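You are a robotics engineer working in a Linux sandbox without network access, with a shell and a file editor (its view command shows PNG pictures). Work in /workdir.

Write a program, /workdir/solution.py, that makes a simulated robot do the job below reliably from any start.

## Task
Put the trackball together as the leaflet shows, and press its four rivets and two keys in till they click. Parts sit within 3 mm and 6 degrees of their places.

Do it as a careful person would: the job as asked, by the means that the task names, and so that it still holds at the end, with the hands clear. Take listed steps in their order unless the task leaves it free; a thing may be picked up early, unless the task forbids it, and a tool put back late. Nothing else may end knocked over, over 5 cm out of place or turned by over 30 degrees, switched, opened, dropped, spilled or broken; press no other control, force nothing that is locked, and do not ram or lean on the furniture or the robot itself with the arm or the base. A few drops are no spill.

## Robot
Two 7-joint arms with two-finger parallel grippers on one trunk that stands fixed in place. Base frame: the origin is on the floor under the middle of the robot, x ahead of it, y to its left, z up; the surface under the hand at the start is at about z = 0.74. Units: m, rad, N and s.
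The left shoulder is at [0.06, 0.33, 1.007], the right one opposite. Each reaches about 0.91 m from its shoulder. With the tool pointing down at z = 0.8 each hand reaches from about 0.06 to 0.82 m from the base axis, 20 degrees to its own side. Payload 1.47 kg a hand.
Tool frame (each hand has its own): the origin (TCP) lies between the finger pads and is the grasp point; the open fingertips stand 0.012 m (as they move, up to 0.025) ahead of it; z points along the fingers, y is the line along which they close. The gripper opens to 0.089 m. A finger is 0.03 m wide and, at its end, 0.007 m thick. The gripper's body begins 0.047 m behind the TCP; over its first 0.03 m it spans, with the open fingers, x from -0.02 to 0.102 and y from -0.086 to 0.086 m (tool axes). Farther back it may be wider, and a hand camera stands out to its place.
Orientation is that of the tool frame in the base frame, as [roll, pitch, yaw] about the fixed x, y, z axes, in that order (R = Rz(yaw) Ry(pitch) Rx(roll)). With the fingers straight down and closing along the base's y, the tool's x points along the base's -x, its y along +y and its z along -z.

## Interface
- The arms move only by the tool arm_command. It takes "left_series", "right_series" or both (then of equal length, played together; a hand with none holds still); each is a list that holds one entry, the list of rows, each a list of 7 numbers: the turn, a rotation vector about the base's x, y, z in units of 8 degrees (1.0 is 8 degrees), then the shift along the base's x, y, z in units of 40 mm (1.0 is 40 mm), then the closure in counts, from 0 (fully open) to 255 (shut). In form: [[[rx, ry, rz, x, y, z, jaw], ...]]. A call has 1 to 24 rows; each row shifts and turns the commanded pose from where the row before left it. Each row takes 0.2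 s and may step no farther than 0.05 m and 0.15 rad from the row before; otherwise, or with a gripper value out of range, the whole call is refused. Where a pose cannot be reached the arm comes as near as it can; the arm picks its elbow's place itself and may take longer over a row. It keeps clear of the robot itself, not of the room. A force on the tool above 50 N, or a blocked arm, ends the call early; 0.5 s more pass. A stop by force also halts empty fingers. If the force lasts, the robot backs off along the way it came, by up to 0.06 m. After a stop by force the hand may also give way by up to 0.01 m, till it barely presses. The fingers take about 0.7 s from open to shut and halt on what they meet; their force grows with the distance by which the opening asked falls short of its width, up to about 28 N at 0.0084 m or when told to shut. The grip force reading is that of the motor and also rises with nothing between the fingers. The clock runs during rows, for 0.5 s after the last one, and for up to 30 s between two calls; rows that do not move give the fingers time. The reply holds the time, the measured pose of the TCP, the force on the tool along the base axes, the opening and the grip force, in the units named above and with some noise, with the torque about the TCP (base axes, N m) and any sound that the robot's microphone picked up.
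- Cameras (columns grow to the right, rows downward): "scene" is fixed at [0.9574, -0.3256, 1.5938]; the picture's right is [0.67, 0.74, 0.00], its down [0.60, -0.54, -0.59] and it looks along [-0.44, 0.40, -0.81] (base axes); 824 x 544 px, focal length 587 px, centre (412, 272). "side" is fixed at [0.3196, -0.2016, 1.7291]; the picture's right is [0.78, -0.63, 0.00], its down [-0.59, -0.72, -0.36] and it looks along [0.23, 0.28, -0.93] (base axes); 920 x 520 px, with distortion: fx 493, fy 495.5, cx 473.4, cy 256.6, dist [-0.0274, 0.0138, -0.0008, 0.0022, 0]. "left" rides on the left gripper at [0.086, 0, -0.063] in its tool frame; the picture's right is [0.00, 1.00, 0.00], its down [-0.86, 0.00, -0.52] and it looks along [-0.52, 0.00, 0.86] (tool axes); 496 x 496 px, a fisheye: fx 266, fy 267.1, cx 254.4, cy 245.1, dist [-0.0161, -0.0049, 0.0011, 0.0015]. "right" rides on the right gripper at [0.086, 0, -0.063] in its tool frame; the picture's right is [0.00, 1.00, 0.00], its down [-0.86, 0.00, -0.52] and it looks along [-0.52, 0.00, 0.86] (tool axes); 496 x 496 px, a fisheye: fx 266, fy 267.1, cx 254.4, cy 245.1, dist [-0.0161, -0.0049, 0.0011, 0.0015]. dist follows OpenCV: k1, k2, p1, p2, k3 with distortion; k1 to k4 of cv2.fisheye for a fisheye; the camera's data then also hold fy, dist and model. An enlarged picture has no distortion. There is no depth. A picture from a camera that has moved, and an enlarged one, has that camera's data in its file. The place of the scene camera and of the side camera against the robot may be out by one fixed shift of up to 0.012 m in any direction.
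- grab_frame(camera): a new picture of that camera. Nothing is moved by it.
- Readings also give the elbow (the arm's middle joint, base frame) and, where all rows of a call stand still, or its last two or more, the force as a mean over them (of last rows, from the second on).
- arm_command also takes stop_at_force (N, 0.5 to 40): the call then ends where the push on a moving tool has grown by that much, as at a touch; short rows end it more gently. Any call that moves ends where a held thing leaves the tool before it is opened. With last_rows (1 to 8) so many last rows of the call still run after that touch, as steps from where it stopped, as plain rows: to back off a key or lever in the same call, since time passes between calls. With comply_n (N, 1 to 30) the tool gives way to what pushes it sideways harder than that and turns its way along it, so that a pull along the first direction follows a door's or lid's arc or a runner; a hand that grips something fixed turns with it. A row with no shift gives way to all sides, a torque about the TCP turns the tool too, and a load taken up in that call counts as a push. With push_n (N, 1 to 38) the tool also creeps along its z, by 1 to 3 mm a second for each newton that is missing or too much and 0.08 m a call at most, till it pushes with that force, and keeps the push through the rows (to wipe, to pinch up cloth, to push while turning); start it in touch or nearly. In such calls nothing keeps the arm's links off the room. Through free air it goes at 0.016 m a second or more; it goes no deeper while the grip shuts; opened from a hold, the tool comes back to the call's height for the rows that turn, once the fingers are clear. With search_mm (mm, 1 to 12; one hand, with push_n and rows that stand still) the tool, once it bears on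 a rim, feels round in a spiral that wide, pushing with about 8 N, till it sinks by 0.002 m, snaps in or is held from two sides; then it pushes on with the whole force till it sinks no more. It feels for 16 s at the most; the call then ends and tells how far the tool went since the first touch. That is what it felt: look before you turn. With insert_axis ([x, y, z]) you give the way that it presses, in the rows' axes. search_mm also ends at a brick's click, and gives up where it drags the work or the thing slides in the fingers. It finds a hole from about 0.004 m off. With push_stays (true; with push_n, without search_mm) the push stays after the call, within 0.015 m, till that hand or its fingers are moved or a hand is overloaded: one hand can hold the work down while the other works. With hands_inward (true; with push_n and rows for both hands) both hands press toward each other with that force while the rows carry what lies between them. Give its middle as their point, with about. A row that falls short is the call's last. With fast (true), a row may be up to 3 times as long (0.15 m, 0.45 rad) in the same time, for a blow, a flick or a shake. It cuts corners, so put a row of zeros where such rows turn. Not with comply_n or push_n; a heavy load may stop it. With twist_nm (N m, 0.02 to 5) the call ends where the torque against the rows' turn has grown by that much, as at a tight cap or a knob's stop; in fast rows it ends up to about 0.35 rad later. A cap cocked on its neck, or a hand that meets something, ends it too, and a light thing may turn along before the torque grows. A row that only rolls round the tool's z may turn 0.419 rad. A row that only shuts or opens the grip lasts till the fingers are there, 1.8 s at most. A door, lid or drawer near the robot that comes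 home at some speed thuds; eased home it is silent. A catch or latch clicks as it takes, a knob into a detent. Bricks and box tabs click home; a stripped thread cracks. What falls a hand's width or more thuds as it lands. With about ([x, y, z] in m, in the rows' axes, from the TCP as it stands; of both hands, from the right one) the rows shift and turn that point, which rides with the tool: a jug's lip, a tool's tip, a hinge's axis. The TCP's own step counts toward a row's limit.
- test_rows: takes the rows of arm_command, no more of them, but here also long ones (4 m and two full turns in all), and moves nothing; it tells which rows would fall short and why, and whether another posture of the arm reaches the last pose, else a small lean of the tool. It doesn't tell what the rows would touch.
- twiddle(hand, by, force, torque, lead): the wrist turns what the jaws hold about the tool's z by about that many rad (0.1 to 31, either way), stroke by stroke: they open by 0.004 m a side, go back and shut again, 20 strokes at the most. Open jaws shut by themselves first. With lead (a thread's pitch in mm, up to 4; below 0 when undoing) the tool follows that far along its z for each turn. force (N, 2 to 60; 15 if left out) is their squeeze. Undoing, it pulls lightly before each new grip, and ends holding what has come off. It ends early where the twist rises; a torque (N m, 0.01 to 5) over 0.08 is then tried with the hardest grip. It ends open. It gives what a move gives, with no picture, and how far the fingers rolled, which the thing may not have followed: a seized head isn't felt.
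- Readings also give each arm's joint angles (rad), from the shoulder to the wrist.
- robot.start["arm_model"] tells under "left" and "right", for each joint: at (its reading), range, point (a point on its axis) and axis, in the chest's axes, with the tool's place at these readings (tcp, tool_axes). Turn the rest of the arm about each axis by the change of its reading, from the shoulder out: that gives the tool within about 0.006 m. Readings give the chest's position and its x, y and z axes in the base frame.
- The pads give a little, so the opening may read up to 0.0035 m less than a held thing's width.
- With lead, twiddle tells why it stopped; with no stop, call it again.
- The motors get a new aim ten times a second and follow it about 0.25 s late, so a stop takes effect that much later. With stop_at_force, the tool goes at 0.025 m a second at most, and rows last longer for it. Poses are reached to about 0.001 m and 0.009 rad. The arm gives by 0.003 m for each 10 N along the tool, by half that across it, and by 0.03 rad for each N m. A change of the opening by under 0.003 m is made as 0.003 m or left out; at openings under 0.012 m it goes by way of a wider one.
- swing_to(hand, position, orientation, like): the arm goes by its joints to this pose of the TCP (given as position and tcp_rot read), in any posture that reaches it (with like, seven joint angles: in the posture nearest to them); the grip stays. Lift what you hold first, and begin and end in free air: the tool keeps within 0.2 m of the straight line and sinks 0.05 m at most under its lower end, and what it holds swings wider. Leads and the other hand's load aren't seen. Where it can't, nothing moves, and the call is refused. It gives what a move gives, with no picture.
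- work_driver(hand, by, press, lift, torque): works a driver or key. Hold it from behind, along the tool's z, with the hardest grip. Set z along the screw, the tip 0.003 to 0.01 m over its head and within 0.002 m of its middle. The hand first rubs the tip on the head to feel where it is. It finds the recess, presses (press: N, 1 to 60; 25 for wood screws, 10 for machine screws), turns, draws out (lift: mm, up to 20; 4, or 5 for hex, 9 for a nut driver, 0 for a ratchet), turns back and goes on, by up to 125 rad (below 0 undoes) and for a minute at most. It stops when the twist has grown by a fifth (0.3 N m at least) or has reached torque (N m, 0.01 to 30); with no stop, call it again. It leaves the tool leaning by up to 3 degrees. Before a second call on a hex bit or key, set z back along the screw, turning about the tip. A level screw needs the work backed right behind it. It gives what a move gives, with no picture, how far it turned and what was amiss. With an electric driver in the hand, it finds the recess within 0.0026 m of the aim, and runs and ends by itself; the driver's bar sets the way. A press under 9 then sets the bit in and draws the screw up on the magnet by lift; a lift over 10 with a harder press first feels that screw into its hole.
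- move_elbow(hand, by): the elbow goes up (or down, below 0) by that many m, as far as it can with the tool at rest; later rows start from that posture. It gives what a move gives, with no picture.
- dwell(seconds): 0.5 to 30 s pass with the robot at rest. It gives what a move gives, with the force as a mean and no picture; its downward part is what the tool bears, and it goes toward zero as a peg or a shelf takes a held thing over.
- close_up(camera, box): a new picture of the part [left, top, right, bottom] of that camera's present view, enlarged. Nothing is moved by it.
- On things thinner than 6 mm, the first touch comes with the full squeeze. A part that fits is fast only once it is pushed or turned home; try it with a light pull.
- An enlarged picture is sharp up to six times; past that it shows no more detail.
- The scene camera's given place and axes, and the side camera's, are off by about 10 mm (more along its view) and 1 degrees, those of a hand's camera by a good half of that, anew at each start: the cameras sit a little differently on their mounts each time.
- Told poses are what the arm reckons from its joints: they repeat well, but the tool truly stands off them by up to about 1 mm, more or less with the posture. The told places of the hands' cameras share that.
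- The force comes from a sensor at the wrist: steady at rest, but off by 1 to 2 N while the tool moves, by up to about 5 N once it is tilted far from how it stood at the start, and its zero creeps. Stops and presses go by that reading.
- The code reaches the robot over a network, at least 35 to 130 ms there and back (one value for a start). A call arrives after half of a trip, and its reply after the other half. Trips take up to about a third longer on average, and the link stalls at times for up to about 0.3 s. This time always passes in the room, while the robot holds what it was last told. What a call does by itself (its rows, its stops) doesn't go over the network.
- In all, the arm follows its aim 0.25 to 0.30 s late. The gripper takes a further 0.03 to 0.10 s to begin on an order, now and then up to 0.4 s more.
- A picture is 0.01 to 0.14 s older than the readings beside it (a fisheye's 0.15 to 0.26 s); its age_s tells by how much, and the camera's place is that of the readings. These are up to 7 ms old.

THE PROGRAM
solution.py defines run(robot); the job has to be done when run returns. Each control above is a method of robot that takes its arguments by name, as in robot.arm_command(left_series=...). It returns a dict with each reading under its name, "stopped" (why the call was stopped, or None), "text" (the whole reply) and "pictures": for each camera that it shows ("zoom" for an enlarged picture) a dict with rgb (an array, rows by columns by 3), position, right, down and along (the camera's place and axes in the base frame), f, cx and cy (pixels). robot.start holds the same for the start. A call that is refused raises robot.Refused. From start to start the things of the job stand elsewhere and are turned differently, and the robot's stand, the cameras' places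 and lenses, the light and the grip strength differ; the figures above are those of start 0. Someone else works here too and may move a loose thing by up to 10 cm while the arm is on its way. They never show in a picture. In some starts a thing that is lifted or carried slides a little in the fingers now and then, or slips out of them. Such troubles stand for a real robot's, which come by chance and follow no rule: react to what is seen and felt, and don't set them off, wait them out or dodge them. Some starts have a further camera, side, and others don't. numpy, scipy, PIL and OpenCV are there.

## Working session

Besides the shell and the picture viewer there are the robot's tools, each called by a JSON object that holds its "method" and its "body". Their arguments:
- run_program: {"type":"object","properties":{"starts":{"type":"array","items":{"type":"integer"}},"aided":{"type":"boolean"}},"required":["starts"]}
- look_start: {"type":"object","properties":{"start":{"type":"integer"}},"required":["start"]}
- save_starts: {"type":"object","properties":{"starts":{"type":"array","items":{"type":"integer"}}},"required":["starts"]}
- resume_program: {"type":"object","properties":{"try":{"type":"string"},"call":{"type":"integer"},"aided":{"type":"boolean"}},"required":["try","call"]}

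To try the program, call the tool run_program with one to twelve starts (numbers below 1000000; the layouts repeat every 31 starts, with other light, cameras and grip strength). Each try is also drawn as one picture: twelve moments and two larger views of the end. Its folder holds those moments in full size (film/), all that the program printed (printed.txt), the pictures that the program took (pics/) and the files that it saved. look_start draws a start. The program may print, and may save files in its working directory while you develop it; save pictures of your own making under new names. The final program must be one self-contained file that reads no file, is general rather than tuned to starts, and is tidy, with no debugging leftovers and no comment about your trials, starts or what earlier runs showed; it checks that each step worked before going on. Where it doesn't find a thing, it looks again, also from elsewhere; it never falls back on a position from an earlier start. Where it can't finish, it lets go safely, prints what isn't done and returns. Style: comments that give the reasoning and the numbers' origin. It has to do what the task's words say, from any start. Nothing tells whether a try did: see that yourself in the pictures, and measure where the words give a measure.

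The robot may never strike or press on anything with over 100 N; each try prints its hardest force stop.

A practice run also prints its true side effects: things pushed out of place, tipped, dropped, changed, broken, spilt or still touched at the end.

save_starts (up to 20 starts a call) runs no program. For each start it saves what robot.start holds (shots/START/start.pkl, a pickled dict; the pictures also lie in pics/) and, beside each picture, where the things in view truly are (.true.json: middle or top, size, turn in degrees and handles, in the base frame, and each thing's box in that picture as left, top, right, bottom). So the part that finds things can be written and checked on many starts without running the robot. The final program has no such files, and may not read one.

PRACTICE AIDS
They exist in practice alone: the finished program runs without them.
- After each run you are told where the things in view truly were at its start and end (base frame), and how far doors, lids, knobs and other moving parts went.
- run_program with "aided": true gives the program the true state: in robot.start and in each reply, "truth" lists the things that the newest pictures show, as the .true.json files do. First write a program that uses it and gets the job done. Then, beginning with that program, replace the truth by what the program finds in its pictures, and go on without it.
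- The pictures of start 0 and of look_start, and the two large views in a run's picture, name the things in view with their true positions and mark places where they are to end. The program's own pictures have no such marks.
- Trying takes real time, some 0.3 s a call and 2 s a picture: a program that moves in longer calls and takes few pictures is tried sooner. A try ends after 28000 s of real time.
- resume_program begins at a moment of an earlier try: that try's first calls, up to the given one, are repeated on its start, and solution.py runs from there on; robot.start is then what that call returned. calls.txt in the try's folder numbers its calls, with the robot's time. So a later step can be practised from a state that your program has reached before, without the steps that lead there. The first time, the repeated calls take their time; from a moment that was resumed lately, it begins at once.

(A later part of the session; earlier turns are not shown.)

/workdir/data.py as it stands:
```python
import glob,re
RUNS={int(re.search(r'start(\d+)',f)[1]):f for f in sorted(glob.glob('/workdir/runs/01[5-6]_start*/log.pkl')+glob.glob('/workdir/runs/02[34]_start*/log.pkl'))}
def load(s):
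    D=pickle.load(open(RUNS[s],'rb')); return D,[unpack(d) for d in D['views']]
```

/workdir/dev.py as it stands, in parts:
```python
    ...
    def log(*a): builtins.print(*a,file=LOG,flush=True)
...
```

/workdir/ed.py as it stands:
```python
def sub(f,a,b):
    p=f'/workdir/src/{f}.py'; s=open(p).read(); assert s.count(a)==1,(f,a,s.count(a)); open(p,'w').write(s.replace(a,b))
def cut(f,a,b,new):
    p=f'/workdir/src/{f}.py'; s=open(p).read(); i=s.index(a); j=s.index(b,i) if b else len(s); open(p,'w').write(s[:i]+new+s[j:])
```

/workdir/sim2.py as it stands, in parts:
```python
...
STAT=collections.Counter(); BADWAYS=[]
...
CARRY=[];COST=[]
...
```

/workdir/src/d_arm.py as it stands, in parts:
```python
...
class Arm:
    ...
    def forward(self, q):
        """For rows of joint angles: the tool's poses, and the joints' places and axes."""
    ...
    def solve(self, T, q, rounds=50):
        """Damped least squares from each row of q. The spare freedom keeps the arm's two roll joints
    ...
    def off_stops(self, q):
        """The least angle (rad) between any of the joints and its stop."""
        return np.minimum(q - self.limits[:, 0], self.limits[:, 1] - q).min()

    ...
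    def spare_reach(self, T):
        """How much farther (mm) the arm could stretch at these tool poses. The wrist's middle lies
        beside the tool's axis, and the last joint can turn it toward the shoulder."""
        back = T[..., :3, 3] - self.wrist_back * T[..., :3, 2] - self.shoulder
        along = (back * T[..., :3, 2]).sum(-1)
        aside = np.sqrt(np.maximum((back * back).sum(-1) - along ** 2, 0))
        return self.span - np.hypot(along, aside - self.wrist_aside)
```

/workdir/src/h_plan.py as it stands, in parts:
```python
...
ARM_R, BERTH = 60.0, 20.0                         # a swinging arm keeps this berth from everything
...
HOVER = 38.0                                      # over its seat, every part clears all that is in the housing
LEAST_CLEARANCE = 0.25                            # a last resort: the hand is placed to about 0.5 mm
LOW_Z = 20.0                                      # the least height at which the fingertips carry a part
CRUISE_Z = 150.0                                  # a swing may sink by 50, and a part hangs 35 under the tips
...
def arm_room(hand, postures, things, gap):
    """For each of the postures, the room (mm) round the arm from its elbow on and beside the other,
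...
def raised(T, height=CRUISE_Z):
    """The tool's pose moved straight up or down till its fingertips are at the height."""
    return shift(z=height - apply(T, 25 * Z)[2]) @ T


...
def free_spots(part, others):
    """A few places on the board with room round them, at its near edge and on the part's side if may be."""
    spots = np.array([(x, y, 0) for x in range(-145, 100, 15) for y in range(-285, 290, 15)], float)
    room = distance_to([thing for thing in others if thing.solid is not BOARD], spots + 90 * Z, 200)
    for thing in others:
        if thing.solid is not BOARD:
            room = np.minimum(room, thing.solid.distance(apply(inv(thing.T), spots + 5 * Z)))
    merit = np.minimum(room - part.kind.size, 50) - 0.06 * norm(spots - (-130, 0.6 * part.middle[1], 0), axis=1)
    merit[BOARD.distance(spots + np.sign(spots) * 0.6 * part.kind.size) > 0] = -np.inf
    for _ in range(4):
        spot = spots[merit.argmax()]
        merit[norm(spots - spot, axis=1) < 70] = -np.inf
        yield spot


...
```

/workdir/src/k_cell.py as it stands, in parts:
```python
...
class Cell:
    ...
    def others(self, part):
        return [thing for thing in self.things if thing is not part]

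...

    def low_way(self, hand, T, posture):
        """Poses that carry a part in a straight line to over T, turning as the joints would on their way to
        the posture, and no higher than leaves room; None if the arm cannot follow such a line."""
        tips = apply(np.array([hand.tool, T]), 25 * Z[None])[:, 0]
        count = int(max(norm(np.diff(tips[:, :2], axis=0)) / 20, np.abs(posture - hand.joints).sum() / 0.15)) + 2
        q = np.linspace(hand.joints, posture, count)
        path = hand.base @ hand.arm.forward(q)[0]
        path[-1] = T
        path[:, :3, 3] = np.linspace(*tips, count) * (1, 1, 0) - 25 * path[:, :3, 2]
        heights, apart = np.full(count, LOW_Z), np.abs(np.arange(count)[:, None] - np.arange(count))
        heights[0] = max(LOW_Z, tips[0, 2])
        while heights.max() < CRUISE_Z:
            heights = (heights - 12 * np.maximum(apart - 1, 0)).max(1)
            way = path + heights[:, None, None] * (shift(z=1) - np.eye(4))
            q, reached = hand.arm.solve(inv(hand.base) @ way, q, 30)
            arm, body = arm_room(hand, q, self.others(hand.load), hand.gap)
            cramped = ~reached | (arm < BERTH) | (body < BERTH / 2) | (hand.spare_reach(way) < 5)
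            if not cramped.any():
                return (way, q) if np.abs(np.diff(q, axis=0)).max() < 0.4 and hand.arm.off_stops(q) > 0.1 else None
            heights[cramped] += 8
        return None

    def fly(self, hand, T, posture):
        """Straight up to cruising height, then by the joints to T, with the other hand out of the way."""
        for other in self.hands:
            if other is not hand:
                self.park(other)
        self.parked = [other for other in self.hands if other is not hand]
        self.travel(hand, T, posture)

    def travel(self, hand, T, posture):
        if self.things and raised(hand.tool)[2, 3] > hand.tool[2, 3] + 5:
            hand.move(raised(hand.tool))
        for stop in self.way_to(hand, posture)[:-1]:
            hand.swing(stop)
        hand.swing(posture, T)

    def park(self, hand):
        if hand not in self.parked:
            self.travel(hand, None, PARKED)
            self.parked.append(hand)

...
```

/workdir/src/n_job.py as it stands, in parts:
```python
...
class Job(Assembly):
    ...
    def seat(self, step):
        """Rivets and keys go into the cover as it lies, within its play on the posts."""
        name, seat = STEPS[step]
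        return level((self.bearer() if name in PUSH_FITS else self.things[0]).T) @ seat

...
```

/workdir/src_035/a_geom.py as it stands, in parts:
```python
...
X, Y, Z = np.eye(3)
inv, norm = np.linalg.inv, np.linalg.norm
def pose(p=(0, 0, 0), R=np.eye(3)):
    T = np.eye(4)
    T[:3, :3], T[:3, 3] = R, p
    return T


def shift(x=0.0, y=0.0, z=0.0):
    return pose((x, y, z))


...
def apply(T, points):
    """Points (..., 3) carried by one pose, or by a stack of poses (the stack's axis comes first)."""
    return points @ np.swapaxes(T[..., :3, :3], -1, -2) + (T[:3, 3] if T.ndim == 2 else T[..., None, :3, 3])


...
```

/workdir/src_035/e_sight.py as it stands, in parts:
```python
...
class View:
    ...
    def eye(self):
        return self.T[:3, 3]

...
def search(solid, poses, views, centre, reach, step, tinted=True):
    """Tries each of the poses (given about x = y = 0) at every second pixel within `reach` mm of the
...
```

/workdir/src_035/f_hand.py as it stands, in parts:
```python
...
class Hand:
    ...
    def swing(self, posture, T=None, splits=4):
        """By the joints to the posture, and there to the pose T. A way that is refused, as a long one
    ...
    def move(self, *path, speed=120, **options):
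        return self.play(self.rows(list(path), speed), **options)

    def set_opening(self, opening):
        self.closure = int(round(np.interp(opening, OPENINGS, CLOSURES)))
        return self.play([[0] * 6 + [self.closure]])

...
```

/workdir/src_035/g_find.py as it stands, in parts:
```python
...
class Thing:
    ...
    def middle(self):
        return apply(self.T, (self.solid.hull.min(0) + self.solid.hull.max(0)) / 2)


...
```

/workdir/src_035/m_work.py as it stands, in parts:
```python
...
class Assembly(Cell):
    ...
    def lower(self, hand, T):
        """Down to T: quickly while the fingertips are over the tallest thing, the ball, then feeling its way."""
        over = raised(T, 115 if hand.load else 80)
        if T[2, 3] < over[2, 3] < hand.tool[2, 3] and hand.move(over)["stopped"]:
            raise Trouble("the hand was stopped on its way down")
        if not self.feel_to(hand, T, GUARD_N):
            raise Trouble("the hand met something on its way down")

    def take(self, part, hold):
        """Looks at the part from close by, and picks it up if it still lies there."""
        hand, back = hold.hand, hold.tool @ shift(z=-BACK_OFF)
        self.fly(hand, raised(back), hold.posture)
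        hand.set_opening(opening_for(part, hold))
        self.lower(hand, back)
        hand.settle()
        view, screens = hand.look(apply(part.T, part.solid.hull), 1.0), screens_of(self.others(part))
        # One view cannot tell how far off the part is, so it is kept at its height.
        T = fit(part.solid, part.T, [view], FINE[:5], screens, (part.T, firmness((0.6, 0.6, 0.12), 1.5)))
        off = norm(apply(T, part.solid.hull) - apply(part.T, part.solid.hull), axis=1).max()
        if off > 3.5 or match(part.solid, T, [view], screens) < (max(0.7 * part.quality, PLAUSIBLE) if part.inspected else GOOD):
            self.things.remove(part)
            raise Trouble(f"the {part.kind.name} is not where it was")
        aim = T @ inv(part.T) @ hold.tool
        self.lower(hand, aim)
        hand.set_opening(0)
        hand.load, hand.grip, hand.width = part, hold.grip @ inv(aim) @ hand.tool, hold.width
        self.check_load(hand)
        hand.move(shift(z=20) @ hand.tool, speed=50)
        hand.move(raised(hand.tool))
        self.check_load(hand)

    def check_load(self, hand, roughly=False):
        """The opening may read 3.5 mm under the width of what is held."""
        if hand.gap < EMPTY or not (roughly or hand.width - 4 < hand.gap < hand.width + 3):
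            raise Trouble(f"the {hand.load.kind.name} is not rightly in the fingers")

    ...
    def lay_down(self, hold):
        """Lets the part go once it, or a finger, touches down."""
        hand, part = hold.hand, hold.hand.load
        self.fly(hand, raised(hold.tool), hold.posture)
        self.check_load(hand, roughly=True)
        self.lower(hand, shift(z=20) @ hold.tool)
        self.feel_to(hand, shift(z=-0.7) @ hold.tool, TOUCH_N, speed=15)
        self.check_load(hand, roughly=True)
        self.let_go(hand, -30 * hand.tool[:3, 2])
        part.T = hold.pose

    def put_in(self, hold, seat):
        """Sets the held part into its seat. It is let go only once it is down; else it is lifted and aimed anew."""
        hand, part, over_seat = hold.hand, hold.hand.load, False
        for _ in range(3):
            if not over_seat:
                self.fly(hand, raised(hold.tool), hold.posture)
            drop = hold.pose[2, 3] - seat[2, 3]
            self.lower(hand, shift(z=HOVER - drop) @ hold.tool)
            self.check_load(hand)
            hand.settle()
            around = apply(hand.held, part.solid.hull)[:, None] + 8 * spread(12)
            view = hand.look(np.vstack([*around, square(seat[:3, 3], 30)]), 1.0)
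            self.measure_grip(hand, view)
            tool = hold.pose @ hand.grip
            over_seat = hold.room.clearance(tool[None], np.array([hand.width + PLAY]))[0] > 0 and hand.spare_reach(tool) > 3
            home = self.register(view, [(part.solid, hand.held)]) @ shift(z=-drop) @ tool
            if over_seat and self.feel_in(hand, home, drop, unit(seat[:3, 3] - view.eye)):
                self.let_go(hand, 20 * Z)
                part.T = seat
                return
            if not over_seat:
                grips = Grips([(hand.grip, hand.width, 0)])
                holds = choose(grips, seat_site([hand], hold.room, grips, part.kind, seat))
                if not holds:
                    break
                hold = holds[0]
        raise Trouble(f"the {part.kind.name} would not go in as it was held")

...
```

```bash
cd /workdir && cat sim2.py; cat t60.py; cat lib.py; cat ed.py; sed -n 120,200p dev.py
```

```text
# kinematic simulation with joints: counts the ways that are not clear
from lib import *
import collections
STAT=collections.Counter(); BADWAYS=[]
def fake_call(h,control,**a):
    if control=='swing_to': q=h.arm.solve(pose(1000*np.array(a['position']),Rotation.from_euler('xyz',a['orientation']).as_matrix()),np.array([a['like']]),15)[0][0]
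    elif control=='arm_command':
        T=inv(h.base)@h.tool; q=h.joints
        for r in np.array(a[h.side+'_series'][0]):
            T=nudge(T,np.r_[r[3:6]*40,np.radians(r[:3]*8)])
        q=h.arm.solve(T,q[None],15)[0][0]
        gap=np.interp(-h.closure,-np.array(CLOSURES,float),OPENINGS); h.readings[h.side+'_finger_gap']=(max(gap,h.width) if h.load else gap)/1000
    else: return {'stopped':None}
    T=h.arm.forward(q[None])[0][0]
    h.readings.update({h.side+'_joint angles':q.tolist(),h.side+'_position':(T[:3,3]/1000).tolist(),h.side+'_tcp_rot':Rotation.from_matrix(T[:3,:3]).as_euler('xyz').tolist()})
    return {'stopped':None}
Hand.call=fake_call; Hand.look=lambda *a:None
swing0=Hand.swing
def swing(h,q,T=None):
    c=h.cell; rm=np.min(arm_room(h,np.linspace(h.joints,q,25),c.others(h.load),h.gap),0); ok=rm.min()>=min(BERTH,rm[0],rm[-1])-2; STAT['swing']+=1
    if not ok: STAT['UNCLEAR']+=1; print('   unclear',h.side,h.joints,q,[x.min().round() for x in arm_room(h,np.linspace(h.joints,q,25),c.others(h.load),h.gap)])
    if h.load:
        P=(h.base@h.arm.forward(np.linspace(h.joints,q,25))[0]); tip=apply(P,25*Z[None])[:,0]
        c.top=max(c.top,tip[:,2].max()); c.out=min(c.out,tip[:,0].min())
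    swing0(h,q,T)
Hand.swing=swing
class Sim(Job):
    def travel(c,hand,T,posture):
        n=STAT['swing']; c.top=0; c.out=0; q0=hand.joints; Job.travel(c,hand,T,posture)
        STAT['load' if hand.load else 'empty',STAT['swing']-n]+=1
        if hand.load: CARRY.append((c.top,c.out,STAT['swing']-n))
    def take(c,part,hold):
        hand,back=hold.hand,hold.tool@shift(z=-BACK_OFF)
        c.fly(hand,raised(back),hold.posture); op=opening_for(part,hold); STAT['play',round(op-hold.width,1)]+=1; hand.set_opening(op); hand.move(back); hand.move(hold.tool)
        hand.load,hand.grip,hand.width=part,hold.grip,hold.width; hand.set_opening(0); hand.move(raised(hand.tool))
        c.log.append(f'{part.kind.name[:3]}:{hold.hand.side[0]}{hold.width:.0f}/{angle(hold.tool[:3,2],-Z):.0f}({hold.cost:.0f})'); c.picks+=1
    def put_in(c,hold,seat):
        h=hold.hand; c.fly(h,raised(hold.tool),hold.posture); h.move(hold.tool); p=h.load; c.let_go(h,20*Z); p.T=seat; c.log[-1]+=f'>{angle(hold.tool[:3,2],-Z):.0f}({hold.cost:.0f})'; COST.append((p.kind.name,hold.cost))
    def press(c,*a): Job.press(c,*a); return ['snap']
    def audit(c,hand,*a): c.views_round(hand,30*Z,95,(135,35,-75))
    def lay_down(c,hold): Job.lay_down(c,hold); c.log[-1]+='>REST'
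    def look_round(c,place): raise StopIteration
    def free_hands(c): return None
CARRY=[];COST=[]
def simulate(s,first=0):
    c=job_of(s); c.__class__=Sim; c.log=[]; c.picks=0; t0=time.process_time()
    for h in c.hands: h.cell=c
    for h in c.hands: c.panorama(h)
    for k,(name,seat) in enumerate(STEPS[:first]):
        p=[p for p in c.parts(name) if p.seat is None][0]; p.T=p.seat=seat; c.placed[k]=p
    try: c.assemble()
    except StopIteration: pass
    ok=len(c.placed)==15
    print(s,'OK' if ok else 'FAIL',c.picks,f'{time.process_time()-t0:.0f}s',' '.join(c.log if '-v' in sys.argv else [l for l in c.log if 'REST' in l or l[:3]=='riv']),'' if ok else [(p.kind.name,p.middle.round().tolist(),p.T[:3,2].round(2).tolist()) for p in c.parts(STEPS[min(set(range(15))-set(c.placed))][0]) if p.seat is None],flush=True)
if __name__=='__main__':
    for s in [a for a in sys.argv[2:] if a!='-v']: simulate(int(s),first=int(sys.argv[1]))
    print(STAT); C=np.array(CARRY); print('carry top',np.percentile(C[:,0],[50,75,90,97,100]).round(),'out',np.percentile(C[:,1],[50,25,10,3,0]).round())
    for k in KINDS: print(k,np.sort([x for n,x in COST if n==k]).round(1)[[0,-4,-3,-2,-1]] if sum(n==k for n,x in COST)>3 else '')
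# carries of a traced run: is there a low way?
from lib import *
out=[]
for run in sys.argv[1:]:
    R=list(records(run))
    for a,b in zip(R,R[1:]):
        if a['tag']=='take' and any(l[0] is not None for l in a['state']['loads']) and b['tag'] in('grip','step'):
            c=job_at(a['state']); h=[h for h in c.hands if h.load][0]; c2=job_at(b['state']); h2=c2.hands[c.hands.index(h)]
            def setq(h,T):
                q=h.arm.solve(inv(h.base)@T,h.joints[None],30)[0][0]; T=h.arm.forward(q[None])[0][0]
                h.readings.update({h.side+'_joint angles':q.tolist(),h.side+'_position':(T[:3,3]/1000).tolist(),h.side+'_tcp_rot':Rotation.from_matrix(T[:3,:3]).as_euler('xyz').tolist()})
            setq(h,shift(z=20)@a['tool']); setq(h2,raised(h2.tool)); t0=time.process_time()
            w=c.low_way(h,h2.tool,h2.joints)
            tip=w and apply(w[0],25*Z[None])[:,0]
            print(run[9:],h.load.kind.name,h.side[0],b['tag'],'lean',round(angle(h.tool[:3,2],-Z)),round(angle(h2.tool[:3,2],-Z)),'dq7 %.1f'%(h2.joints-h.joints)[6],w and (len(tip),tip[::max(len(tip)//8,1),2].round().astype(int).tolist()),'%.1fs'%(time.process_time()-t0))
            if w: out.append((h.side,h.base,*w))
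pickle.dump(out,open('v/ways.pkl','wb'))
import build,pickle,sys,time
exec(build.source()+open('/workdir/dev.py').read())
class FakeRobot:
    class Refused(Exception): pass
    def __init__(s,n): s.start=pickle.load(open(f'/workdir/shots/{n}/start.pkl','rb'))
def job_at(S,n=1):
    c=Job(FakeRobot(n)); load_state(c,S); c.hands[0].readings.update({k:v for k,v in S['readings'].items() if v is not None}); return c
exec(open('/workdir/data.py').read())
def job_of(s,views=False):
    D=pickle.load(open(RUNS[s],'rb'))
    class Rb: start=D['start']; Refused=FakeRobot.Refused
    c=Job(Rb())
    for h,(b,m) in zip(c.hands,D['cal']): h.base,h.mount=b,m
    c.things=[Thing(x,np.eye(4)) for x in (HOUSING,BOARD,FIXTURES)]+[Thing(x,T) for x,T in zip((TRAY,LEAFLET),pickle.load(open(f'/workdir/v/furn{s}.pkl','rb')))]
    c.things+=[Thing(KINDS[k].solid,KINDS[k].squared(T),KINDS[k],.7) for k,T in pickle.load(open(f'/workdir/v/found{s}.pkl','rb'))]
    if views:
        c.views=[unpack(d) for d in D['views']]
        for v in c.views: balance(v)
    return c
def sub(f,a,b):
    p=f'/workdir/src/{f}.py'; s=open(p).read(); assert s.count(a)==1,(f,a,s.count(a)); open(p,'w').write(s.replace(a,b))
def cut(f,a,b,new):
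    p=f'/workdir/src/{f}.py'; s=open(p).read(); i=s.index(a); j=s.index(b,i) if b else len(s); open(p,'w').write(s[:i]+new+s[j:])
    wrap('feel_in',felt,lambda c,h,home,*a:(FEEL.append(home),DAB.clear(),(h.load.kind.name,h.grip.copy()))[2])
    wrap('lay_down',lambda c,r,pre,hold: log('  laid down',r1(hold.pose[:3,3]),'lean',round(angle(hold.tool[:3,2],-Z)),r or ''))
    def stocked(c,r,pre,views,centre,half):
        log('  stock',len(views),'gone',[t.kind.name for t in pre[0] if t not in c.things],'new',' '.join(f"{t.kind.name[:3]}{t.middle.round().astype(int).tolist()}{t.quality:.2f}/{angle(t.T[:3,2],Z):.0f}".replace(' ','') for t in c.things if t not in pre[0]))
        record('stock',c,views=[jpack(v) for v in views],pre=pre[1],centre=centre,half=half)
    wrap('take_stock',stocked,lambda c,*a:(list(c.things),state_of(c)))
CALLS=[0]
SOLIDS=[HOUSING,BOARD,FIXTURES,TRAY,LEAFLET]
def load_state(c,S):
    c.things=[]
    for k,T,q,seat in S['things']:
        t=Thing(KINDS[k].solid,T,KINDS[k],q) if k in KINDS else Thing(SOLIDS[k],T); t.seat=seat; c.things.append(t)
    c.placed={k:c.things[i] for k,i in S['done'].items()}; c.failed={k:[types.SimpleNamespace(grip=g,tool=t) for g,t in (S['failed'].get(k,[]) if isinstance(S['failed'],dict) else [])] for k in KINDS}; c.pressed=S['pressed']; c.heard=S['heard']
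    for h,(b,m,g,cl,p),(i,grip,w) in zip(c.hands,S['hands'],S['loads']): h.base,h.mount,h.gain,h.closure,h.load,h.grip,h.width=b,m,g,cl,(None if i is None else c.things[i]),grip,w
    c.parked=[h for h,x in zip(c.hands,S['hands']) if x[4]]
def records(run):
    with open(f'/workdir/runs/{run}/rec.pkl','rb') as f:
        while True:
            try: yield pickle.load(f)
            except EOFError: return
```

```bash
cd /workdir && cat r6.py; cat > e1.py <<'EOF'
from ed import *
cut('k_cell','    def low_way(','    def travel(','''    def low_way(self, hand, T, posture):
        """Poses and postures that carry a part in a straight line to over T, turning as the joints would on
        their way to the posture, and no higher than leaves room; None if the arm cannot follow such a line."""
        tips = apply(np.array([hand.tool, T]), 25 * Z[None])[:, 0]
        legs = int(max(norm(np.diff(tips[:, :2], axis=0)) / 70, np.abs(posture - hand.joints).max() / 0.7)) + 1
        q = np.linspace(hand.joints, posture, legs + 1)
        path = hand.base @ hand.arm.forward(q)[0]
        path[-1] = T
        path[:, :3, 3] = np.linspace(*tips, legs + 1) * (1, 1, 0) - 25 * path[:, :3, 2]
        heights = np.maximum(np.r_[tips[0, 2], np.zeros(legs - 1), tips[1, 2]], LOW_Z)
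        while heights.max() <= CRUISE_Z:
            way = path + heights[:, None, None] * (shift(z=1) - np.eye(4))
            q, reached = hand.arm.solve(inv(hand.base) @ way, q, 30)
            arm, body = arm_room(hand, np.vstack(np.linspace(q[:-1], q[1:], 7)), self.others(hand.load), hand.gap)
            tight = ((arm < BERTH) | (body < BERTH / 2)).reshape(7, legs)
            cramped = np.r_[tight[:4].any(0), False] | np.r_[False, tight[3:].any(0)] | ~reached | (hand.spare_reach(way) < 5)
            if not cramped.any():
                return (way, q) if np.abs(np.diff(q, axis=0)).max() < 1.2 and hand.arm.off_stops(q) > 0.1 else None
            heights[cramped] += 8
        return None

    def carry(self, hand, T, posture):
        """Brings the held part over T, low and by short legs if it can: a part that slips then drops gently
        and stays where it can be picked up again. The posture is that for cruising height."""
        self.leave_to(hand)
        low = self.low_way(hand, T, posture)
        if low is None:
            return self.travel(hand, raised(T), posture)
        way, postures = low
        hand.move(way[0], speed=60)
        for stop, posture in zip(way[1:], postures[1:]):
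            hand.swing(posture, stop)

    def fly(self, hand, T, posture):
        self.leave_to(hand)
        self.travel(hand, T, posture)

    def leave_to(self, hand):
        """Gets the other hand out of the way."""
        for other in self.hands:
            if other is not hand:
                self.park(other)
        self.parked = [other for other in self.hands if other is not hand]

''')
sub('k_cell','''    def travel(self, hand, T, posture):
''','''    def travel(self, hand, T, posture):
        """Straight up to cruising height, then by the joints to T."""
''')
sub('h_plan','LOW_Z = 20.0                                      # the least height at which the fingertips carry a part','LOW_Z = 45.0                                      # carried no lower, a part clears small ones that have been moved')
sub('m_work','''        hand.move(shift(z=20) @ hand.tool, speed=50)
        hand.move(raised(hand.tool))
''','''        hand.move(shift(z=30) @ hand.tool, speed=50)
''')
sub('m_work','''        self.fly(hand, raised(hold.tool), hold.posture)
        self.check_load(hand, roughly=True)
''','''        self.carry(hand, shift(z=20) @ hold.tool, hold.posture)
        self.check_load(hand, roughly=True)
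''')
sub('m_work','''            if not over_seat:
                self.fly(hand, raised(hold.tool), hold.posture)
            drop = hold.pose[2, 3] - seat[2, 3]
            self.lower(hand, shift(z=HOVER - drop) @ hold.tool)
''','''            drop = hold.pose[2, 3] - seat[2, 3]
            hover = shift(z=HOVER - drop) @ hold.tool
            if not over_seat:
                self.carry(hand, hover, hold.posture)
            self.lower(hand, hover)
''')
EOF
PYTHONPATH=. python3 e1.py; cat src/c_kit.py | sed -n 1,123p
```

```text
def take_over(robot,run,k):
    S=list(records(run))[k]['state']; now=dict(robot.start)
    class Rb:
        start=pickle.load(open(f"/workdir/shots/{run.split('start')[1]}/start.pkl",'rb')); Refused=robot.Refused
        def __getattr__(s,k): return getattr(robot,k)
    c=Job(Rb()); load_state(c,S); c.hands[0].readings.update({k:v for k,v in now.items() if k!='pictures'}); c.parked=[]
    return c
def run(robot):
    trace(); c=take_over(robot,'029_start47',11)
    del TASKS[2:]
    c.assemble()


# ----------------------------------------------------------------------------------------------
# The kit and the gripper. All sizes come from fitting these shapes to enlarged pictures from several
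# sides. The kit's frame has its origin on the board under the middle of the housing, z up, with
# the switch sockets toward -x.
# ----------------------------------------------------------------------------------------------

COLOURS = [None, "black", "white", "steel", "orange", "green", "yellow", "blue", "grey", "red", "gloss"]
BOARD_RGB = np.array([181.0, 160.0, 128.0])       # the board's colour when white is white
TABLE_Z = -10.0                                   # the board is 10 mm thick
WALL_Y = -625.0                                   # the table's right end stands against the room's wall
ALONG_X = turn(Y, 90)                             # lays a rod along x
POSTS = [shift(61 * a, 63 * b) for a in (-1, 1) for b in (-1, 1)]
SWITCH_SOCKETS = [shift(-51, 30 * b) for b in (-1, 1)]
SENSOR_SOCKETS = [shift(55, -27) @ turn(Z, 90), shift(-15, 43) @ turn(Z, 180)]     # +y faces the wheel
ENCODER_CRADLES = [shift(37, -4) @ turn(Z, -90), shift(8, 25) @ turn(Z, 180)]      # +x faces the sensor
IDLER_CRADLE = shift(-12.5, -24.5) @ turn(Z, -45)
BALL_XY, BALL_R = shift(8, -4), 28.5
FLOOR_Z, RIM_Z, COVER_HEIGHT = 7.6, 24.0, 33.0
COVER_Z = RIM_Z + COVER_HEIGHT


def cradle(at, base, colour):
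    """Two seats for a roller's bearings, each a pedestal between two cheeks and an end wall."""
    prisms = []
    for a in (-1, 1):
        prisms += [box((17.5 * a, 20 * a), 10.7, (base, base + 12.5), colour, at=at),
                   box((11 * a, 17.5 * a), 8.5, (base, base + 8.4), colour, "t", at=at)]
        prisms += [box((11 * a, 17.5 * a), (8.5 * b, 10.7 * b), (base, base + 15.3), colour, at=at) for b in (-1, 1)]
    return prisms


def housing_shell():
    prisms = []
    for a in (-1, 1):
        prisms += [box((70 * a, 73 * a), 63, (0, RIM_Z), "white", "t"),
                   box(61, (72 * a, 75 * a), (0, RIM_Z), "white", "t")]
    for at in POSTS:
        prisms += [rod(7.5, (FLOOR_Z, 54.25), "white", "ts", at=at), rod(3.3, (40, 54.25), hole=True, at=at)]
    return prisms


def housing_inside():
    prisms = [box(70, 72, (0, FLOOR_Z), "grey", "")]
    for at in SWITCH_SOCKETS:
        prisms += [box(8.5, 12.5, (FLOOR_Z, 26), "white", at=at), box(6.5, 10.5, (20, 26), hole=True, at=at)]
    for at in SENSOR_SOCKETS:
        prisms += [box(13.5, 7.5, (FLOOR_Z, 13), "white", at=at), box(11.5, 5.5, (FLOOR_Z, 13), hole=True, at=at)]
    for at in ENCODER_CRADLES + [IDLER_CRADLE]:
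        prisms += cradle(at, FLOOR_Z, "white")
    return prisms


def roller():
    """A steel barrel with a bearing at each end; the bearings have red seals."""
    prisms = [rod(6, 12, "steel", "s", at=ALONG_X)]
    for a in (-1, 1):
        prisms += [rod(8, (12 * a, 17 * a), "steel", at=ALONG_X),
                   rod(6.4, (16.8 * a, 17.1 * a), "red", "t" if a > 0 else "b", at=ALONG_X)]
    return prisms


HOUSING = Solid(housing_shell() + housing_inside(), 2.5)
IDLER = Solid(roller(), 1.5)
ENCODER = Solid(roller() + [rod(1.5, (17, 22), "steel", "s", at=ALONG_X), rod(13, (22, 24), "black", at=ALONG_X)], 1.5)
SENSOR = Solid([box(11, 5, (-16, -9), "black"), box(11, 0.8, (-9, 16), "green"),
                box(7.2, (-4.8, -0.8), (4.5, 14.5), "white")]
               + [box((2.4 * a, 4.9 * a), (0.8, 9), (-2, 6), "black") for a in (-1, 1)], 1.5, 0.2)
SWITCH = Solid([box(10, 6, (-10, 6), "orange"), rod(2.6, (6, 10), "white")], 1.5, 0.2)
KEY = Solid([box(14.5, 10.5, (-10, 3), "white"), box(18, 14, (3, 5), "white"),
             box(14, 10, (6.8, 10), "white", r=1.5)], 2.0, 0.35)
# The top of a rivet's head is bevelled, and so glossy that it may look grey.
RIVET = Solid([rod(7, (3.8, 10.7), "black"), rod(6.2, (10.7, 11.4), "gloss", "t"), rod(2.95, (-8.5, 3.8), "black", "s"),
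               rod(1.5, (-11.5, -8.5), "black", "b")], 1.0)
COVER = Solid([box(73, 75, (0, COVER_HEIGHT), "blue", r=12), rod(27.5, (0, COVER_HEIGHT), hole=True, at=BALL_XY),
               box(70, 72, (3 - COVER_HEIGHT, 0), edges="", r=9, hole=True, at=turn(X, 180))]
              + [box(11.1, 15.1, (0, COVER_HEIGHT), hole=True, at=at) for at in SWITCH_SOCKETS]
              + [rod(3.2, (0, COVER_HEIGHT), hole=True, at=at) for at in POSTS], 3.0)

BALL = Sphere(BALL_R, "yellow")

# The leaflet's steps, in its order: each part's pose when it is in its place. A sensor's foot all but
# touches the wheel, so it goes a quarter of a millimetre toward the far side of its socket.
STEPS = ([("encoder", at @ shift(z=24)) for at in ENCODER_CRADLES] + [("idler", IDLER_CRADLE @ shift(z=24))]
         + [("sensor", at @ shift(0, -0.25, FLOOR_Z + 16)) for at in SENSOR_SOCKETS]
         + [("switch", at @ turn(Z, 90) @ shift(z=30)) for at in SWITCH_SOCKETS]
         + [("ball", BALL_XY @ shift(z=42.7)), ("cover", shift(z=RIM_Z))]
         + [("rivet", at @ shift(z=COVER_Z - 3.5)) for at in POSTS]
         + [("key", at @ turn(Z, 90) @ shift(z=COVER_Z - 3)) for at in SWITCH_SOCKETS])

# The housing is fixed on a board, which also bears spare cradles, a ring and a rack for rivets.
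BOARD = Solid([box((-175, 125), 320, (TABLE_Z, 0), edges="")], 40)
FIXTURES = Solid([prism for y in (126, 198, 270) for prism in cradle(shift(65, y) @ turn(Z, 90), 0, "grey")]
                 + [rod(18, (0, 5), "grey", at=shift(-55, 135)), rod(14, (0, 5), hole=True, at=shift(-55, 135)),
                    box((-91, -69), (-287, -123), (0, 10), "grey")]
                 + [rod(3.3, (0, 10), hole=True, at=shift(-80, -139 - 44 * k)) for k in range(4)], 2.0)
# Beside the board stand a tray and the leaflet, an A3 sheet that leans back by 30 degrees.
TRAY = Solid([box(90, 90, (0, 44), "grey", "ts", r=13)], 5)
LEAFLET = Solid([box((0, 3), 210, (0, 297), "white", "bs", at=turn(Y, 30))], 8)

PAD_HALF, PAD_LENGTH, PAD_CORNER = 15.5, 38.0, 4.0


def tip_of(gap):
    """How far the fingertips stand ahead of the TCP: they swing on 55 mm links, from 12 mm when
    open to 25 mm at an opening of 17.9 mm."""
    return np.sqrt(55.0 ** 2 - (gap / 2 - 8.93) ** 2) - 30.04


@functools.cache
def gripper(gap):
    """What of the gripper stands in its camera's way. The last 9 mm of a finger are the pad alone, 7 mm
    thick; behind that it is 13 mm, and a link runs from its root to a knuckle on the body."""
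    tip, prisms = tip_of(gap), [box((-22, 30), 52, (-60, -47), edges="")]
    for b in (-1, 1):
        upright = shift(0, b * (gap / 2 + 3.5), tip - PAD_LENGTH / 2) @ turn(X, -90)
        root, knuckle = np.array([0, b * (gap / 2 + 12), tip - 40]), np.array([0, b * (44 + 0.3 * gap), -55])
        link = pose(root) @ turn(X, -b * angle(knuckle - root, Z))
        prisms += [box(PAD_HALF, PAD_LENGTH / 2, 3.5, r=PAD_CORNER, edges="", at=upright),
                   box(10, (b * (gap / 2 + 7), b * (gap / 2 + 13)), (tip - PAD_LENGTH, tip - 9), edges=""),
                   box(12, 9, (0, norm(knuckle - root)), edges="", at=link)]
    return Solid(prisms, 10.0)
```

```bash
cd /workdir && cat > e2.py <<'EOF'
from ed import *
sub('h_plan','''    """A few places on the board with room round them, at its near edge and on the part's side if may be."""''','''    """A few places on the board with room round them, near the part and well inside the table's edge if may be."""''')
sub('h_plan','''    merit = np.minimum(room - part.kind.size, 50) - 0.06 * norm(spots - (-130, 0.6 * part.middle[1], 0), axis=1)
''','''    merit = (np.minimum(room - part.kind.size, 50) - 0.06 * norm(spots - (-50, 0.8 * part.middle[1], 0), axis=1)
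             + 0.3 * np.minimum(spots[:, 0] + 90, 0))
''')
s=open('sim2.py').read()
s=s.replace("hand.set_opening(0); hand.move(raised(hand.tool))","hand.set_opening(0); hand.move(shift(z=30)@hand.tool)")
s=s.replace("h=hold.hand; c.fly(h,raised(hold.tool),hold.posture); h.move(hold.tool)","h=hold.hand; c.carry(h,shift(z=HOVER-hold.pose[2,3]+seat[2,3])@hold.tool,hold.posture); h.move(hold.tool)")
s=s.replace("ok=rm.min()>=min(BERTH,rm[0],rm[-1])-2;","ok=rm.min()>=min(BERTH/(2 if h.load else 1),rm[0],rm[-1])-2;")
s=s.replace("    def take(c,part,hold):","""    def carry(c,hand,*a):
        n=STAT['swing']; c.top=0; c.out=0; t0=time.process_time(); low=c.low_way(hand,*a); t=time.process_time()-t0; Job.carry(c,hand,*a); STAT['low',low is not None]+=1
        if low: CARRY.append((c.top,c.out,STAT['swing']-n))
        c.log[-1]+='[%s]'%('HIGH' if low is None else ','.join('%.0f'%z for z in apply(low[0],25*Z[None])[:,0,2]))
    def take(c,part,hold):""")
s=s.replace("c.log[-1]+='>REST'","c.log[-1]+='>REST%d,%d'%tuple(hold.pose[:2,3])")
open('sim2.py','w').write(s)
EOF
PYTHONPATH=. python3 e2.py; (python3 sim2.py 0 4 11 -v > v/s_a.txt 2>&1 &); python3 sim2.py 0 29 6 -v > v/s_b.txt 2>&1; sleep 20; cat v/s_a.txt v/s_b.txt
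```

```text
4 OK 21 239s enc:l41/8(2)[45,61,53,53,69,93,92]>30(3) enc:l41/7(2)[45,45,53,69,83]>30(4) idl:r34/17(2)[69,85,85,88]>15(3) sen:l22/31(2)[51,93,93,82]>30(3) sen:l22/14(2)[45,45,45,45,85,93,93,101]>60(4) swi:l12/16(3)[45,45,45,61,69,69,71]>15(2) swi:l12/30(3)[45,53,53,45]>REST-25,210 swi:l12/0(2)[45,45,77,91]>0(2) bal:r57/0(3)[88,93,102]>0(4) cov:r30/20(3)[110,117,117,118]>20(3) riv:r14/19(7)[45,45,45,45,45,45,45,45,45]>REST5,-163 riv:r14/63(6)[46,45,45,45,45,77,85,85,112]>10(4) riv:r14/1(3)[45,45,45,45,45]>REST5,-148 riv:r14/63(6)[46,93,93,93,120]>10(4) riv:r14/0(3)[45,45,45,45,45]>REST4,-238 riv:r14/43(5)[45,45,45,45,45,77,110]>30(6) riv:r6/30(5)[45,45,45,45,45]>REST3,-255 riv:r14/0(3)[45,45,45,45,45]>REST5,-208 riv:r14/53(5)[45,45,93,93,120]>20(6) key:r28/0(2)[45,69,101,124]>0(4) key:r28/24(2)[45,45,45,45,101,101,124]>0(4) 
29 OK 19 152s enc:l41/16(3)[69,77,69,93,101,100]>30(4) enc:l26/26(9)[53,85,85,83]>45(8) idl:r34/44(11)[53,77,77,85,93,77]>REST-145,-59 idl:r34/0(2)[45,85,93,93,80]>15(3) sen:l22/44(3)[45,53,53,45,77,77,85]>45(4) sen:l22/31(2)[51,45,45,45,61,74]>30(3) swi:r12/1(2)[45,85,77,75]>0(2) swi:l12/15(2)[45,45,45,45,69,85,85,95]>15(3) bal:r57/0(3)[64,93,93,93,96]>15(4) cov:r48/0(3)[53,45,45,45,45]>REST35,-195 cov:r30/20(3)[78,117,117,118]>20(3) riv:r14/62(5)[HIGH]>10(4) riv:r14/51(5)[45,45,61,61,85,85,118]>20(5) riv:r14/1(3)[85,77,53,45,45,45]>REST4,-148 riv:r14/13(6)[HIGH]>60(11) riv:r14/16(17)[45,45,45,45,45,45,45,45]>REST4,-148 riv:r14/13(6)[45,93,101,101,119]>60(11) key:r28/1(2)[45,69,101,124]>0(4) key:r28/1(2)[45,45,45,45,101,101,124]>0(4) 
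6 OK 18 103s enc:l41/8(2)[45,45,45,77,101,101,77,84]>30(3) enc:l41/45(4)[77,53,101,101,101]>15(4) idl:r34/0(2)[45,61,85,85,80]>15(3) sen:l22/30(2)[51,69,85,85,69,82]>30(3) sen:l22/0(2)[52,85,92]>0(2) swi:l12/1(2)[45,45,67]>0(3) swi:l12/16(3)[45,45,61,69,93]>15(3) bal:l57/0(4)[56,85,93,93,96]>15(4) cov:r40/20(3)[59,61,61,61,49]>REST35,-195 cov:r30/20(3)[78,117,117,118]>20(3) riv:r14/4(2)[46,69,111]>0(3) riv:r14/41(4)[45,53,53,45,85,85,85,118]>30(6) riv:r14/8(4)[61,61,45]>REST4,-148 riv:r14/13(7)[45,45,45,77,101,101,127]>60(11) riv:r14/1(3)[45,45,45,45]>REST5,-256 riv:l14/53(10)[45,45,61,93,93,93,93,112]>20(6) key:r28/1(2)[45,45,77,101,124]>0(5) key:r28/14(2)[45,45,45,45,101,101,127]>15(5) 
Counter({'swing': 346, ('empty', 1): 186, ('low', True): 35, ('play', np.float64(9.0)): 32, ('play', np.float64(7.5)): 2, ('play', np.float64(6.0)): 2, ('load', 1): 2, ('low', False): 2, ('play', np.float64(4.5)): 1, ('empty', 2): 1})
carry top [ 96. 118. 125. 148. 175.] out [ -81. -134. -147. -166. -173.]
ball 
cover 
switch [2.2 2.2 2.5 2.7 2.7]
encoder [3.  3.  3.9 4.  8.3]
sensor [2.5 2.5 2.7 3.2 4.2]
rivet [ 3.4  5.9 10.7 10.8 11.3]
idler 
key [4.2 4.2 4.4 4.8 5.1]
```

```bash
cd /workdir && cat v/s_a.txt | tail -12; cat > t62.py <<'EOF'
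import glob,re,collections
S=collections.defaultdict(list)
for f in sorted(glob.glob('runs/0[23][459]_start*/log.txt')):
    L=open(f).read().split('\n'); kind=None
    for l in L:
        if l.startswith('  took'): kind=l.split()[1]; side='left' if 'left' in l[:60] else 'right'; pl=int(re.search(r'lean (\d+)',l).group(1))
        if l.startswith('  feel') and kind=='rivet':
            w=l.split(); m=re.search(r'lean (\d+)',l); n=re.search(r' (\d+) drop',l)
            S[int(m.group(1))//10*10].append(('T' if w[1]=='True' else 'F')+n.group(1))
for k in sorted(S): print(k,len(S[k]),' '.join(S[k]))
EOF
python3 t62.py; cat t58.py; python3 t58.py | tail -30
```

```text
4 OK 21 239s enc:l41/8(2)[45,61,53,53,69,93,92]>30(3) enc:l41/7(2)[45,45,53,69,83]>30(4) idl:r34/17(2)[69,85,85,88]>15(3) sen:l22/31(2)[51,93,93,82]>30(3) sen:l22/14(2)[45,45,45,45,85,93,93,101]>60(4) swi:l12/16(3)[45,45,45,61,69,69,71]>15(2) swi:l12/30(3)[45,53,53,45]>REST-25,210 swi:l12/0(2)[45,45,77,91]>0(2) bal:r57/0(3)[88,93,102]>0(4) cov:r30/20(3)[110,117,117,118]>20(3) riv:r14/19(7)[45,45,45,45,45,45,45,45,45]>REST5,-163 riv:r14/63(6)[46,45,45,45,45,77,85,85,112]>10(4) riv:r14/1(3)[45,45,45,45,45]>REST5,-148 riv:r14/63(6)[46,93,93,93,120]>10(4) riv:r14/0(3)[45,45,45,45,45]>REST4,-238 riv:r14/43(5)[45,45,45,45,45,77,110]>30(6) riv:r6/30(5)[45,45,45,45,45]>REST3,-255 riv:r14/0(3)[45,45,45,45,45]>REST5,-208 riv:r14/53(5)[45,45,93,93,120]>20(6) key:r28/0(2)[45,69,101,124]>0(4) key:r28/24(2)[45,45,45,45,101,101,124]>0(4) 
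0 15 T3 T2 T2 T2 T2 T3 T2 T3 T2 T2 T2 T3 T2 T2 T3
10 26 T2 T2 T2 T3 T2 T2 T2 T2 T2 T6 T3 T2 T2 T2 T3 T3 T2 T2 T2 T2 T2 T2 F13 T3 T2 T3
20 41 T2 T2 T2 T2 F2 T2 T2 T2 T2 T2 T3 T2 T2 T3 T2 T2 T2 T2 T2 T2 T2 T3 T3 T5 T2 T5 T3 T2 T2 T2 T2 T2 T2 T7 T12 T2 F2 T2 T2 T2 T2
30 22 T6 T2 T2 T2 F19 T2 T2 T2 T2 T2 T2 T2 T2 T2 T2 T2 T3 T11 T2 T3 T2 T2
40 6 T2 T3 T2 T2 T2 T2
50 1 T2
60 23 T3 T2 T2 T25 T2 T2 T7 T3 F31 F31 F31 F31 T20 F1 T2 T2 T2 T2 T2 T2 T10 T14 T3
from lib import *
import glob,re
rows=[]
for run in sorted(glob.glob('runs/03[45]_start*/rec.pkl')+glob.glob('runs/029_start*/rec.pkl')):
    name=run.split('/')[1]; L=[l for l in open(f'runs/{name}/log.txt')]; idx=[i for i,l in enumerate(L) if l.startswith('  took')]
    R=[r for r in records(name) if r['tag']=='take']
    if len(R)!=len(idx): print(name,'mismatch'); continue
    for r,i in zip(R,idx):
        if r['part'][0]!='rivet' or ' 14.0 gap' not in L[i]: continue
        T=r['part'][1]; tool=r['tool']; g=inv(tool)@T
        c=apply(g,np.array([(0,0,z) for z in np.linspace(3.8,10.7,8)])); inside=np.minimum(tip_of(14.)-c[:,2],15-abs(c[:,0]))
        ok='ok' if 'the rivet' not in L[i] and 'the hand' not in L[i] else 'MISS' if 'not rightly' in L[i] else 'other'
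        held=next((l for l in L[i+1:i+8] if l.startswith('  held') or l.startswith('==')),'')
        rows.append((round(angle(tool[:3,2],-Z)),name[:3]+name[9:],r['side'][0],ok,'head',round(np.degrees(np.arctan2(tool[1,2],tool[0,2]))),'at',T[:3,3].round().tolist(),'up',round(angle(T[:3,2],Z)),'in',inside[[0,-1]].round(1).tolist(),'x,z',c[[0,-1]][:,[0,2]].round(1).tolist(),re.search(r'off (\[.*?\])',L[i])[1],held[7:30] if 'held' in held else ''))
for r in sorted(rows,key=lambda r:(r[2],r[0])):
    if r[0]>35 and r[2]=='l' or r[3]=='MISS': print(*r)
import collections; print(collections.Counter((r[2],r[0]>35,r[3]) for r in rows))
pickle.dump(rows,open('/tmp/rows.pkl','wb'))
60 03570 l ok head 30 at [-144.0, -89.0, 7.0] up 90 in [-2.7, 3.2] x,z [[-7.2, 27.7], [-10.7, 21.7]] [0.3, 0.1, 0.0] [-0.7, 0.5, -1.0, 0.1, 
60 03571 l ok head -42 at [-119.0, -239.0, 7.0] up 90 in [-2.7, 3.2] x,z [[-7.2, 27.7], [-10.7, 21.7]] [0.5, 2.1, -0.0] [-1.1, -0.8, -0.7, -0.0
60 03589 l MISS head 0 at [-145.0, -90.0, 8.0] up 90 in [-2.7, 3.2] x,z [[-7.2, 27.7], [-10.7, 21.7]] [-0.6, -1.0, -0.0] 
61 02946 l ok head 71 at [-69.0, -1.0, 64.0] up 90 in [-2.7, 3.2] x,z [[7.2, 27.7], [10.7, 21.7]] [-0.1, 0.2, 0.0] [-1.3, -0.6, 0.5, -0.1,
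63 02944 l ok head -30 at [-144.0, -16.0, 6.0] up 73 in [-2.1, 4.7] x,z [[-9.1, 27.0], [-10.3, 20.2]] [1.9, -0.5, 0.0] [-1.1, 0.2, -1.4, 0.1, 
63 02946 l ok head -60 at [-144.0, -31.0, 6.0] up 73 in [-2.1, 4.7] x,z [[-9.1, 27.0], [-10.3, 20.2]] [1.9, -2.0, 0.1] [-1.3, 1.1, -0.8, 0.4, 
63 02947 l ok head -45 at [-144.0, -76.0, 6.0] up 73 in [-2.1, 4.7] x,z [[-9.1, 27.0], [-10.3, 20.2]] [-0.9, 1.0, -0.0] [-1.1, 0.8, -0.7, -0.0,
63 02950 l ok head -30 at [-144.0, -31.0, 6.0] up 73 in [-2.1, 4.7] x,z [[-9.1, 27.0], [-10.3, 20.2]] [0.3, -0.2, 0.0] [-1.0, 1.3, -2.4, -0.1,
63 02951 l ok head -60 at [-144.0, -91.0, 6.0] up 73 in [-2.1, 4.7] x,z [[-9.1, 27.0], [-10.3, 20.2]] [0.1, -1.2, 0.0] [-1.4, -0.5, -1.1, 0.2,
63 02952 l ok head -60 at [-144.0, -61.0, 6.0] up 73 in [-2.1, 4.7] x,z [[-9.1, 27.0], [-10.3, 20.2]] [1.8, -1.4, 0.1] [-0.5, 0.1, -1.0, 0.1, 
63 02953 l other head -30 at [-144.0, -91.0, 6.0] up 73 in [-2.1, 4.7] x,z [[-9.1, 27.0], [-10.3, 20.2]] [0.1, -2.3, 0.0] 
63 03456 l ok head -60 at [-144.0, -1.0, 6.0] up 73 in [-2.1, 4.7] x,z [[-9.1, 27.0], [-10.3, 20.2]] [-0.6, -1.5, 0.0] [-0.8, 0.9, -1.6, 0.2, 
63 03457 l MISS head -60 at [-144.0, -31.0, 6.0] up 73 in [-2.1, 4.7] x,z [[-9.1, 27.0], [-10.3, 20.2]] [0.6, -0.3, 0.0] 
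63 03458 l other head -90 at [-145.0, -31.0, 6.0] up 73 in [-2.1, 4.7] x,z [[-9.1, 27.0], [-10.3, 20.2]] [-1.5, -0.6, 0.0] 
63 03459 l ok head -60 at [-144.0, -76.0, 6.0] up 73 in [-2.1, 4.7] x,z [[-9.1, 27.0], [-10.3, 20.2]] [-0.4, 1.0, -0.0] [-0.4, 0.7, -0.3, -0.2,
63 03462 l MISS head -60 at [-144.0, -61.0, 6.0] up 73 in [-2.1, 4.7] x,z [[-9.1, 27.0], [-10.3, 20.2]] [-0.1, 0.1, -0.0] 
63 03462 l MISS head -60 at [-144.0, -46.0, 6.0] up 73 in [-3.6, 3.2] x,z [[-9.0, 28.5], [-10.2, 21.7]] [0.5, -0.4, -0.0] 
63 03462 l ok head -60 at [-144.0, -31.0, 6.0] up 73 in [-2.1, 4.7] x,z [[-9.1, 27.0], [-10.3, 20.2]] [-0.0, -0.5, -0.0] 
63 03463 l ok head -60 at [-144.0, -91.0, 6.0] up 73 in [-2.1, 4.7] x,z [[-9.1, 27.0], [-10.3, 20.2]] [-0.7, -1.5, 0.0] [-0.6, -0.9, -0.1, -0.1
63 03464 l ok head -60 at [-144.0, -61.0, 6.0] up 73 in [-2.1, 4.7] x,z [[-9.1, 27.0], [-10.3, 20.2]] [-0.4, 0.4, -0.0] [-0.0, 0.4, -0.1, 0.4, 
63 03465 l ok head -60 at [-144.0, -76.0, 6.0] up 73 in [-2.1, 4.7] x,z [[-9.1, 27.0], [-10.3, 20.2]] [2.0, -0.5, 0.0] [-1.3, -0.9, -0.3, 0.1,
63 03476 l other head -15 at [6.0, -180.0, 6.0] up 73 in [-2.1, 4.7] x,z [[-9.1, 27.0], [-10.3, 20.2]] [0.3, -1.0, 0.0] 
63 03566 l ok head -60 at [-144.0, -76.0, 6.0] up 73 in [-2.1, 4.7] x,z [[-9.1, 27.0], [-10.3, 20.2]] [-0.2, -0.5, 0.0] [-1.5, 0.1, -1.4, -0.3,
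63 03572 l ok head -60 at [-144.0, 59.0, 6.0] up 73 in [-2.1, 4.7] x,z [[-9.1, 27.0], [-10.3, 20.2]] [0.8, 1.0, -0.0] [0.0, 0.4, 0.1, -0.1, 0
63 03592 l ok head -60 at [-144.0, -16.0, 6.0] up 73 in [-2.1, 4.7] x,z [[-9.1, 27.0], [-10.3, 20.2]] [0.3, -0.6, 0.0] [-0.1, 0.4, -0.5, 0.1, 
63 03593 l ok head -60 at [-144.0, -91.0, 6.0] up 73 in [-2.1, 4.7] x,z [[-9.1, 27.0], [-10.3, 20.2]] [1.0, -1.8, 0.1] [-0.3, 0.7, -1.0, 0.1, 
0 03456 r MISS head 30 at [4.0, -211.0, 7.0] up 90 in [1.5, 3.5] x,z [[-13.5, 21.4], [-6.6, 21.4]] [-0.4, 0.7, 0.0] 
10 03462 r MISS head 105 at [-145.0, 16.0, 7.0] up 90 in [2.2, 3.4] x,z [[2.6, 22.7], [9.4, 21.5]] [-0.1, -0.9, -0.0] 
60 02953 r MISS head -88 at [-139.0, -243.0, 7.0] up 90 in [-2.7, 3.2] x,z [[-7.2, 27.7], [-10.7, 21.7]] [1.6, -0.9, 0.0] 
Counter({('r', True, 'ok'): 80, ('r', False, 'ok'): 62, ('l', True, 'ok'): 31, ('l', False, 'ok'): 16, ('r', True, 'other'): 14, ('r', False, 'other'): 11, ('l', False, 'other'): 7, ('l', True, 'MISS'): 5, ('l', True, 'other'): 4, ('r', False, 'MISS'): 2, ('r', True, 'MISS'): 1, ('l', False, 'MISS'): 1})
```

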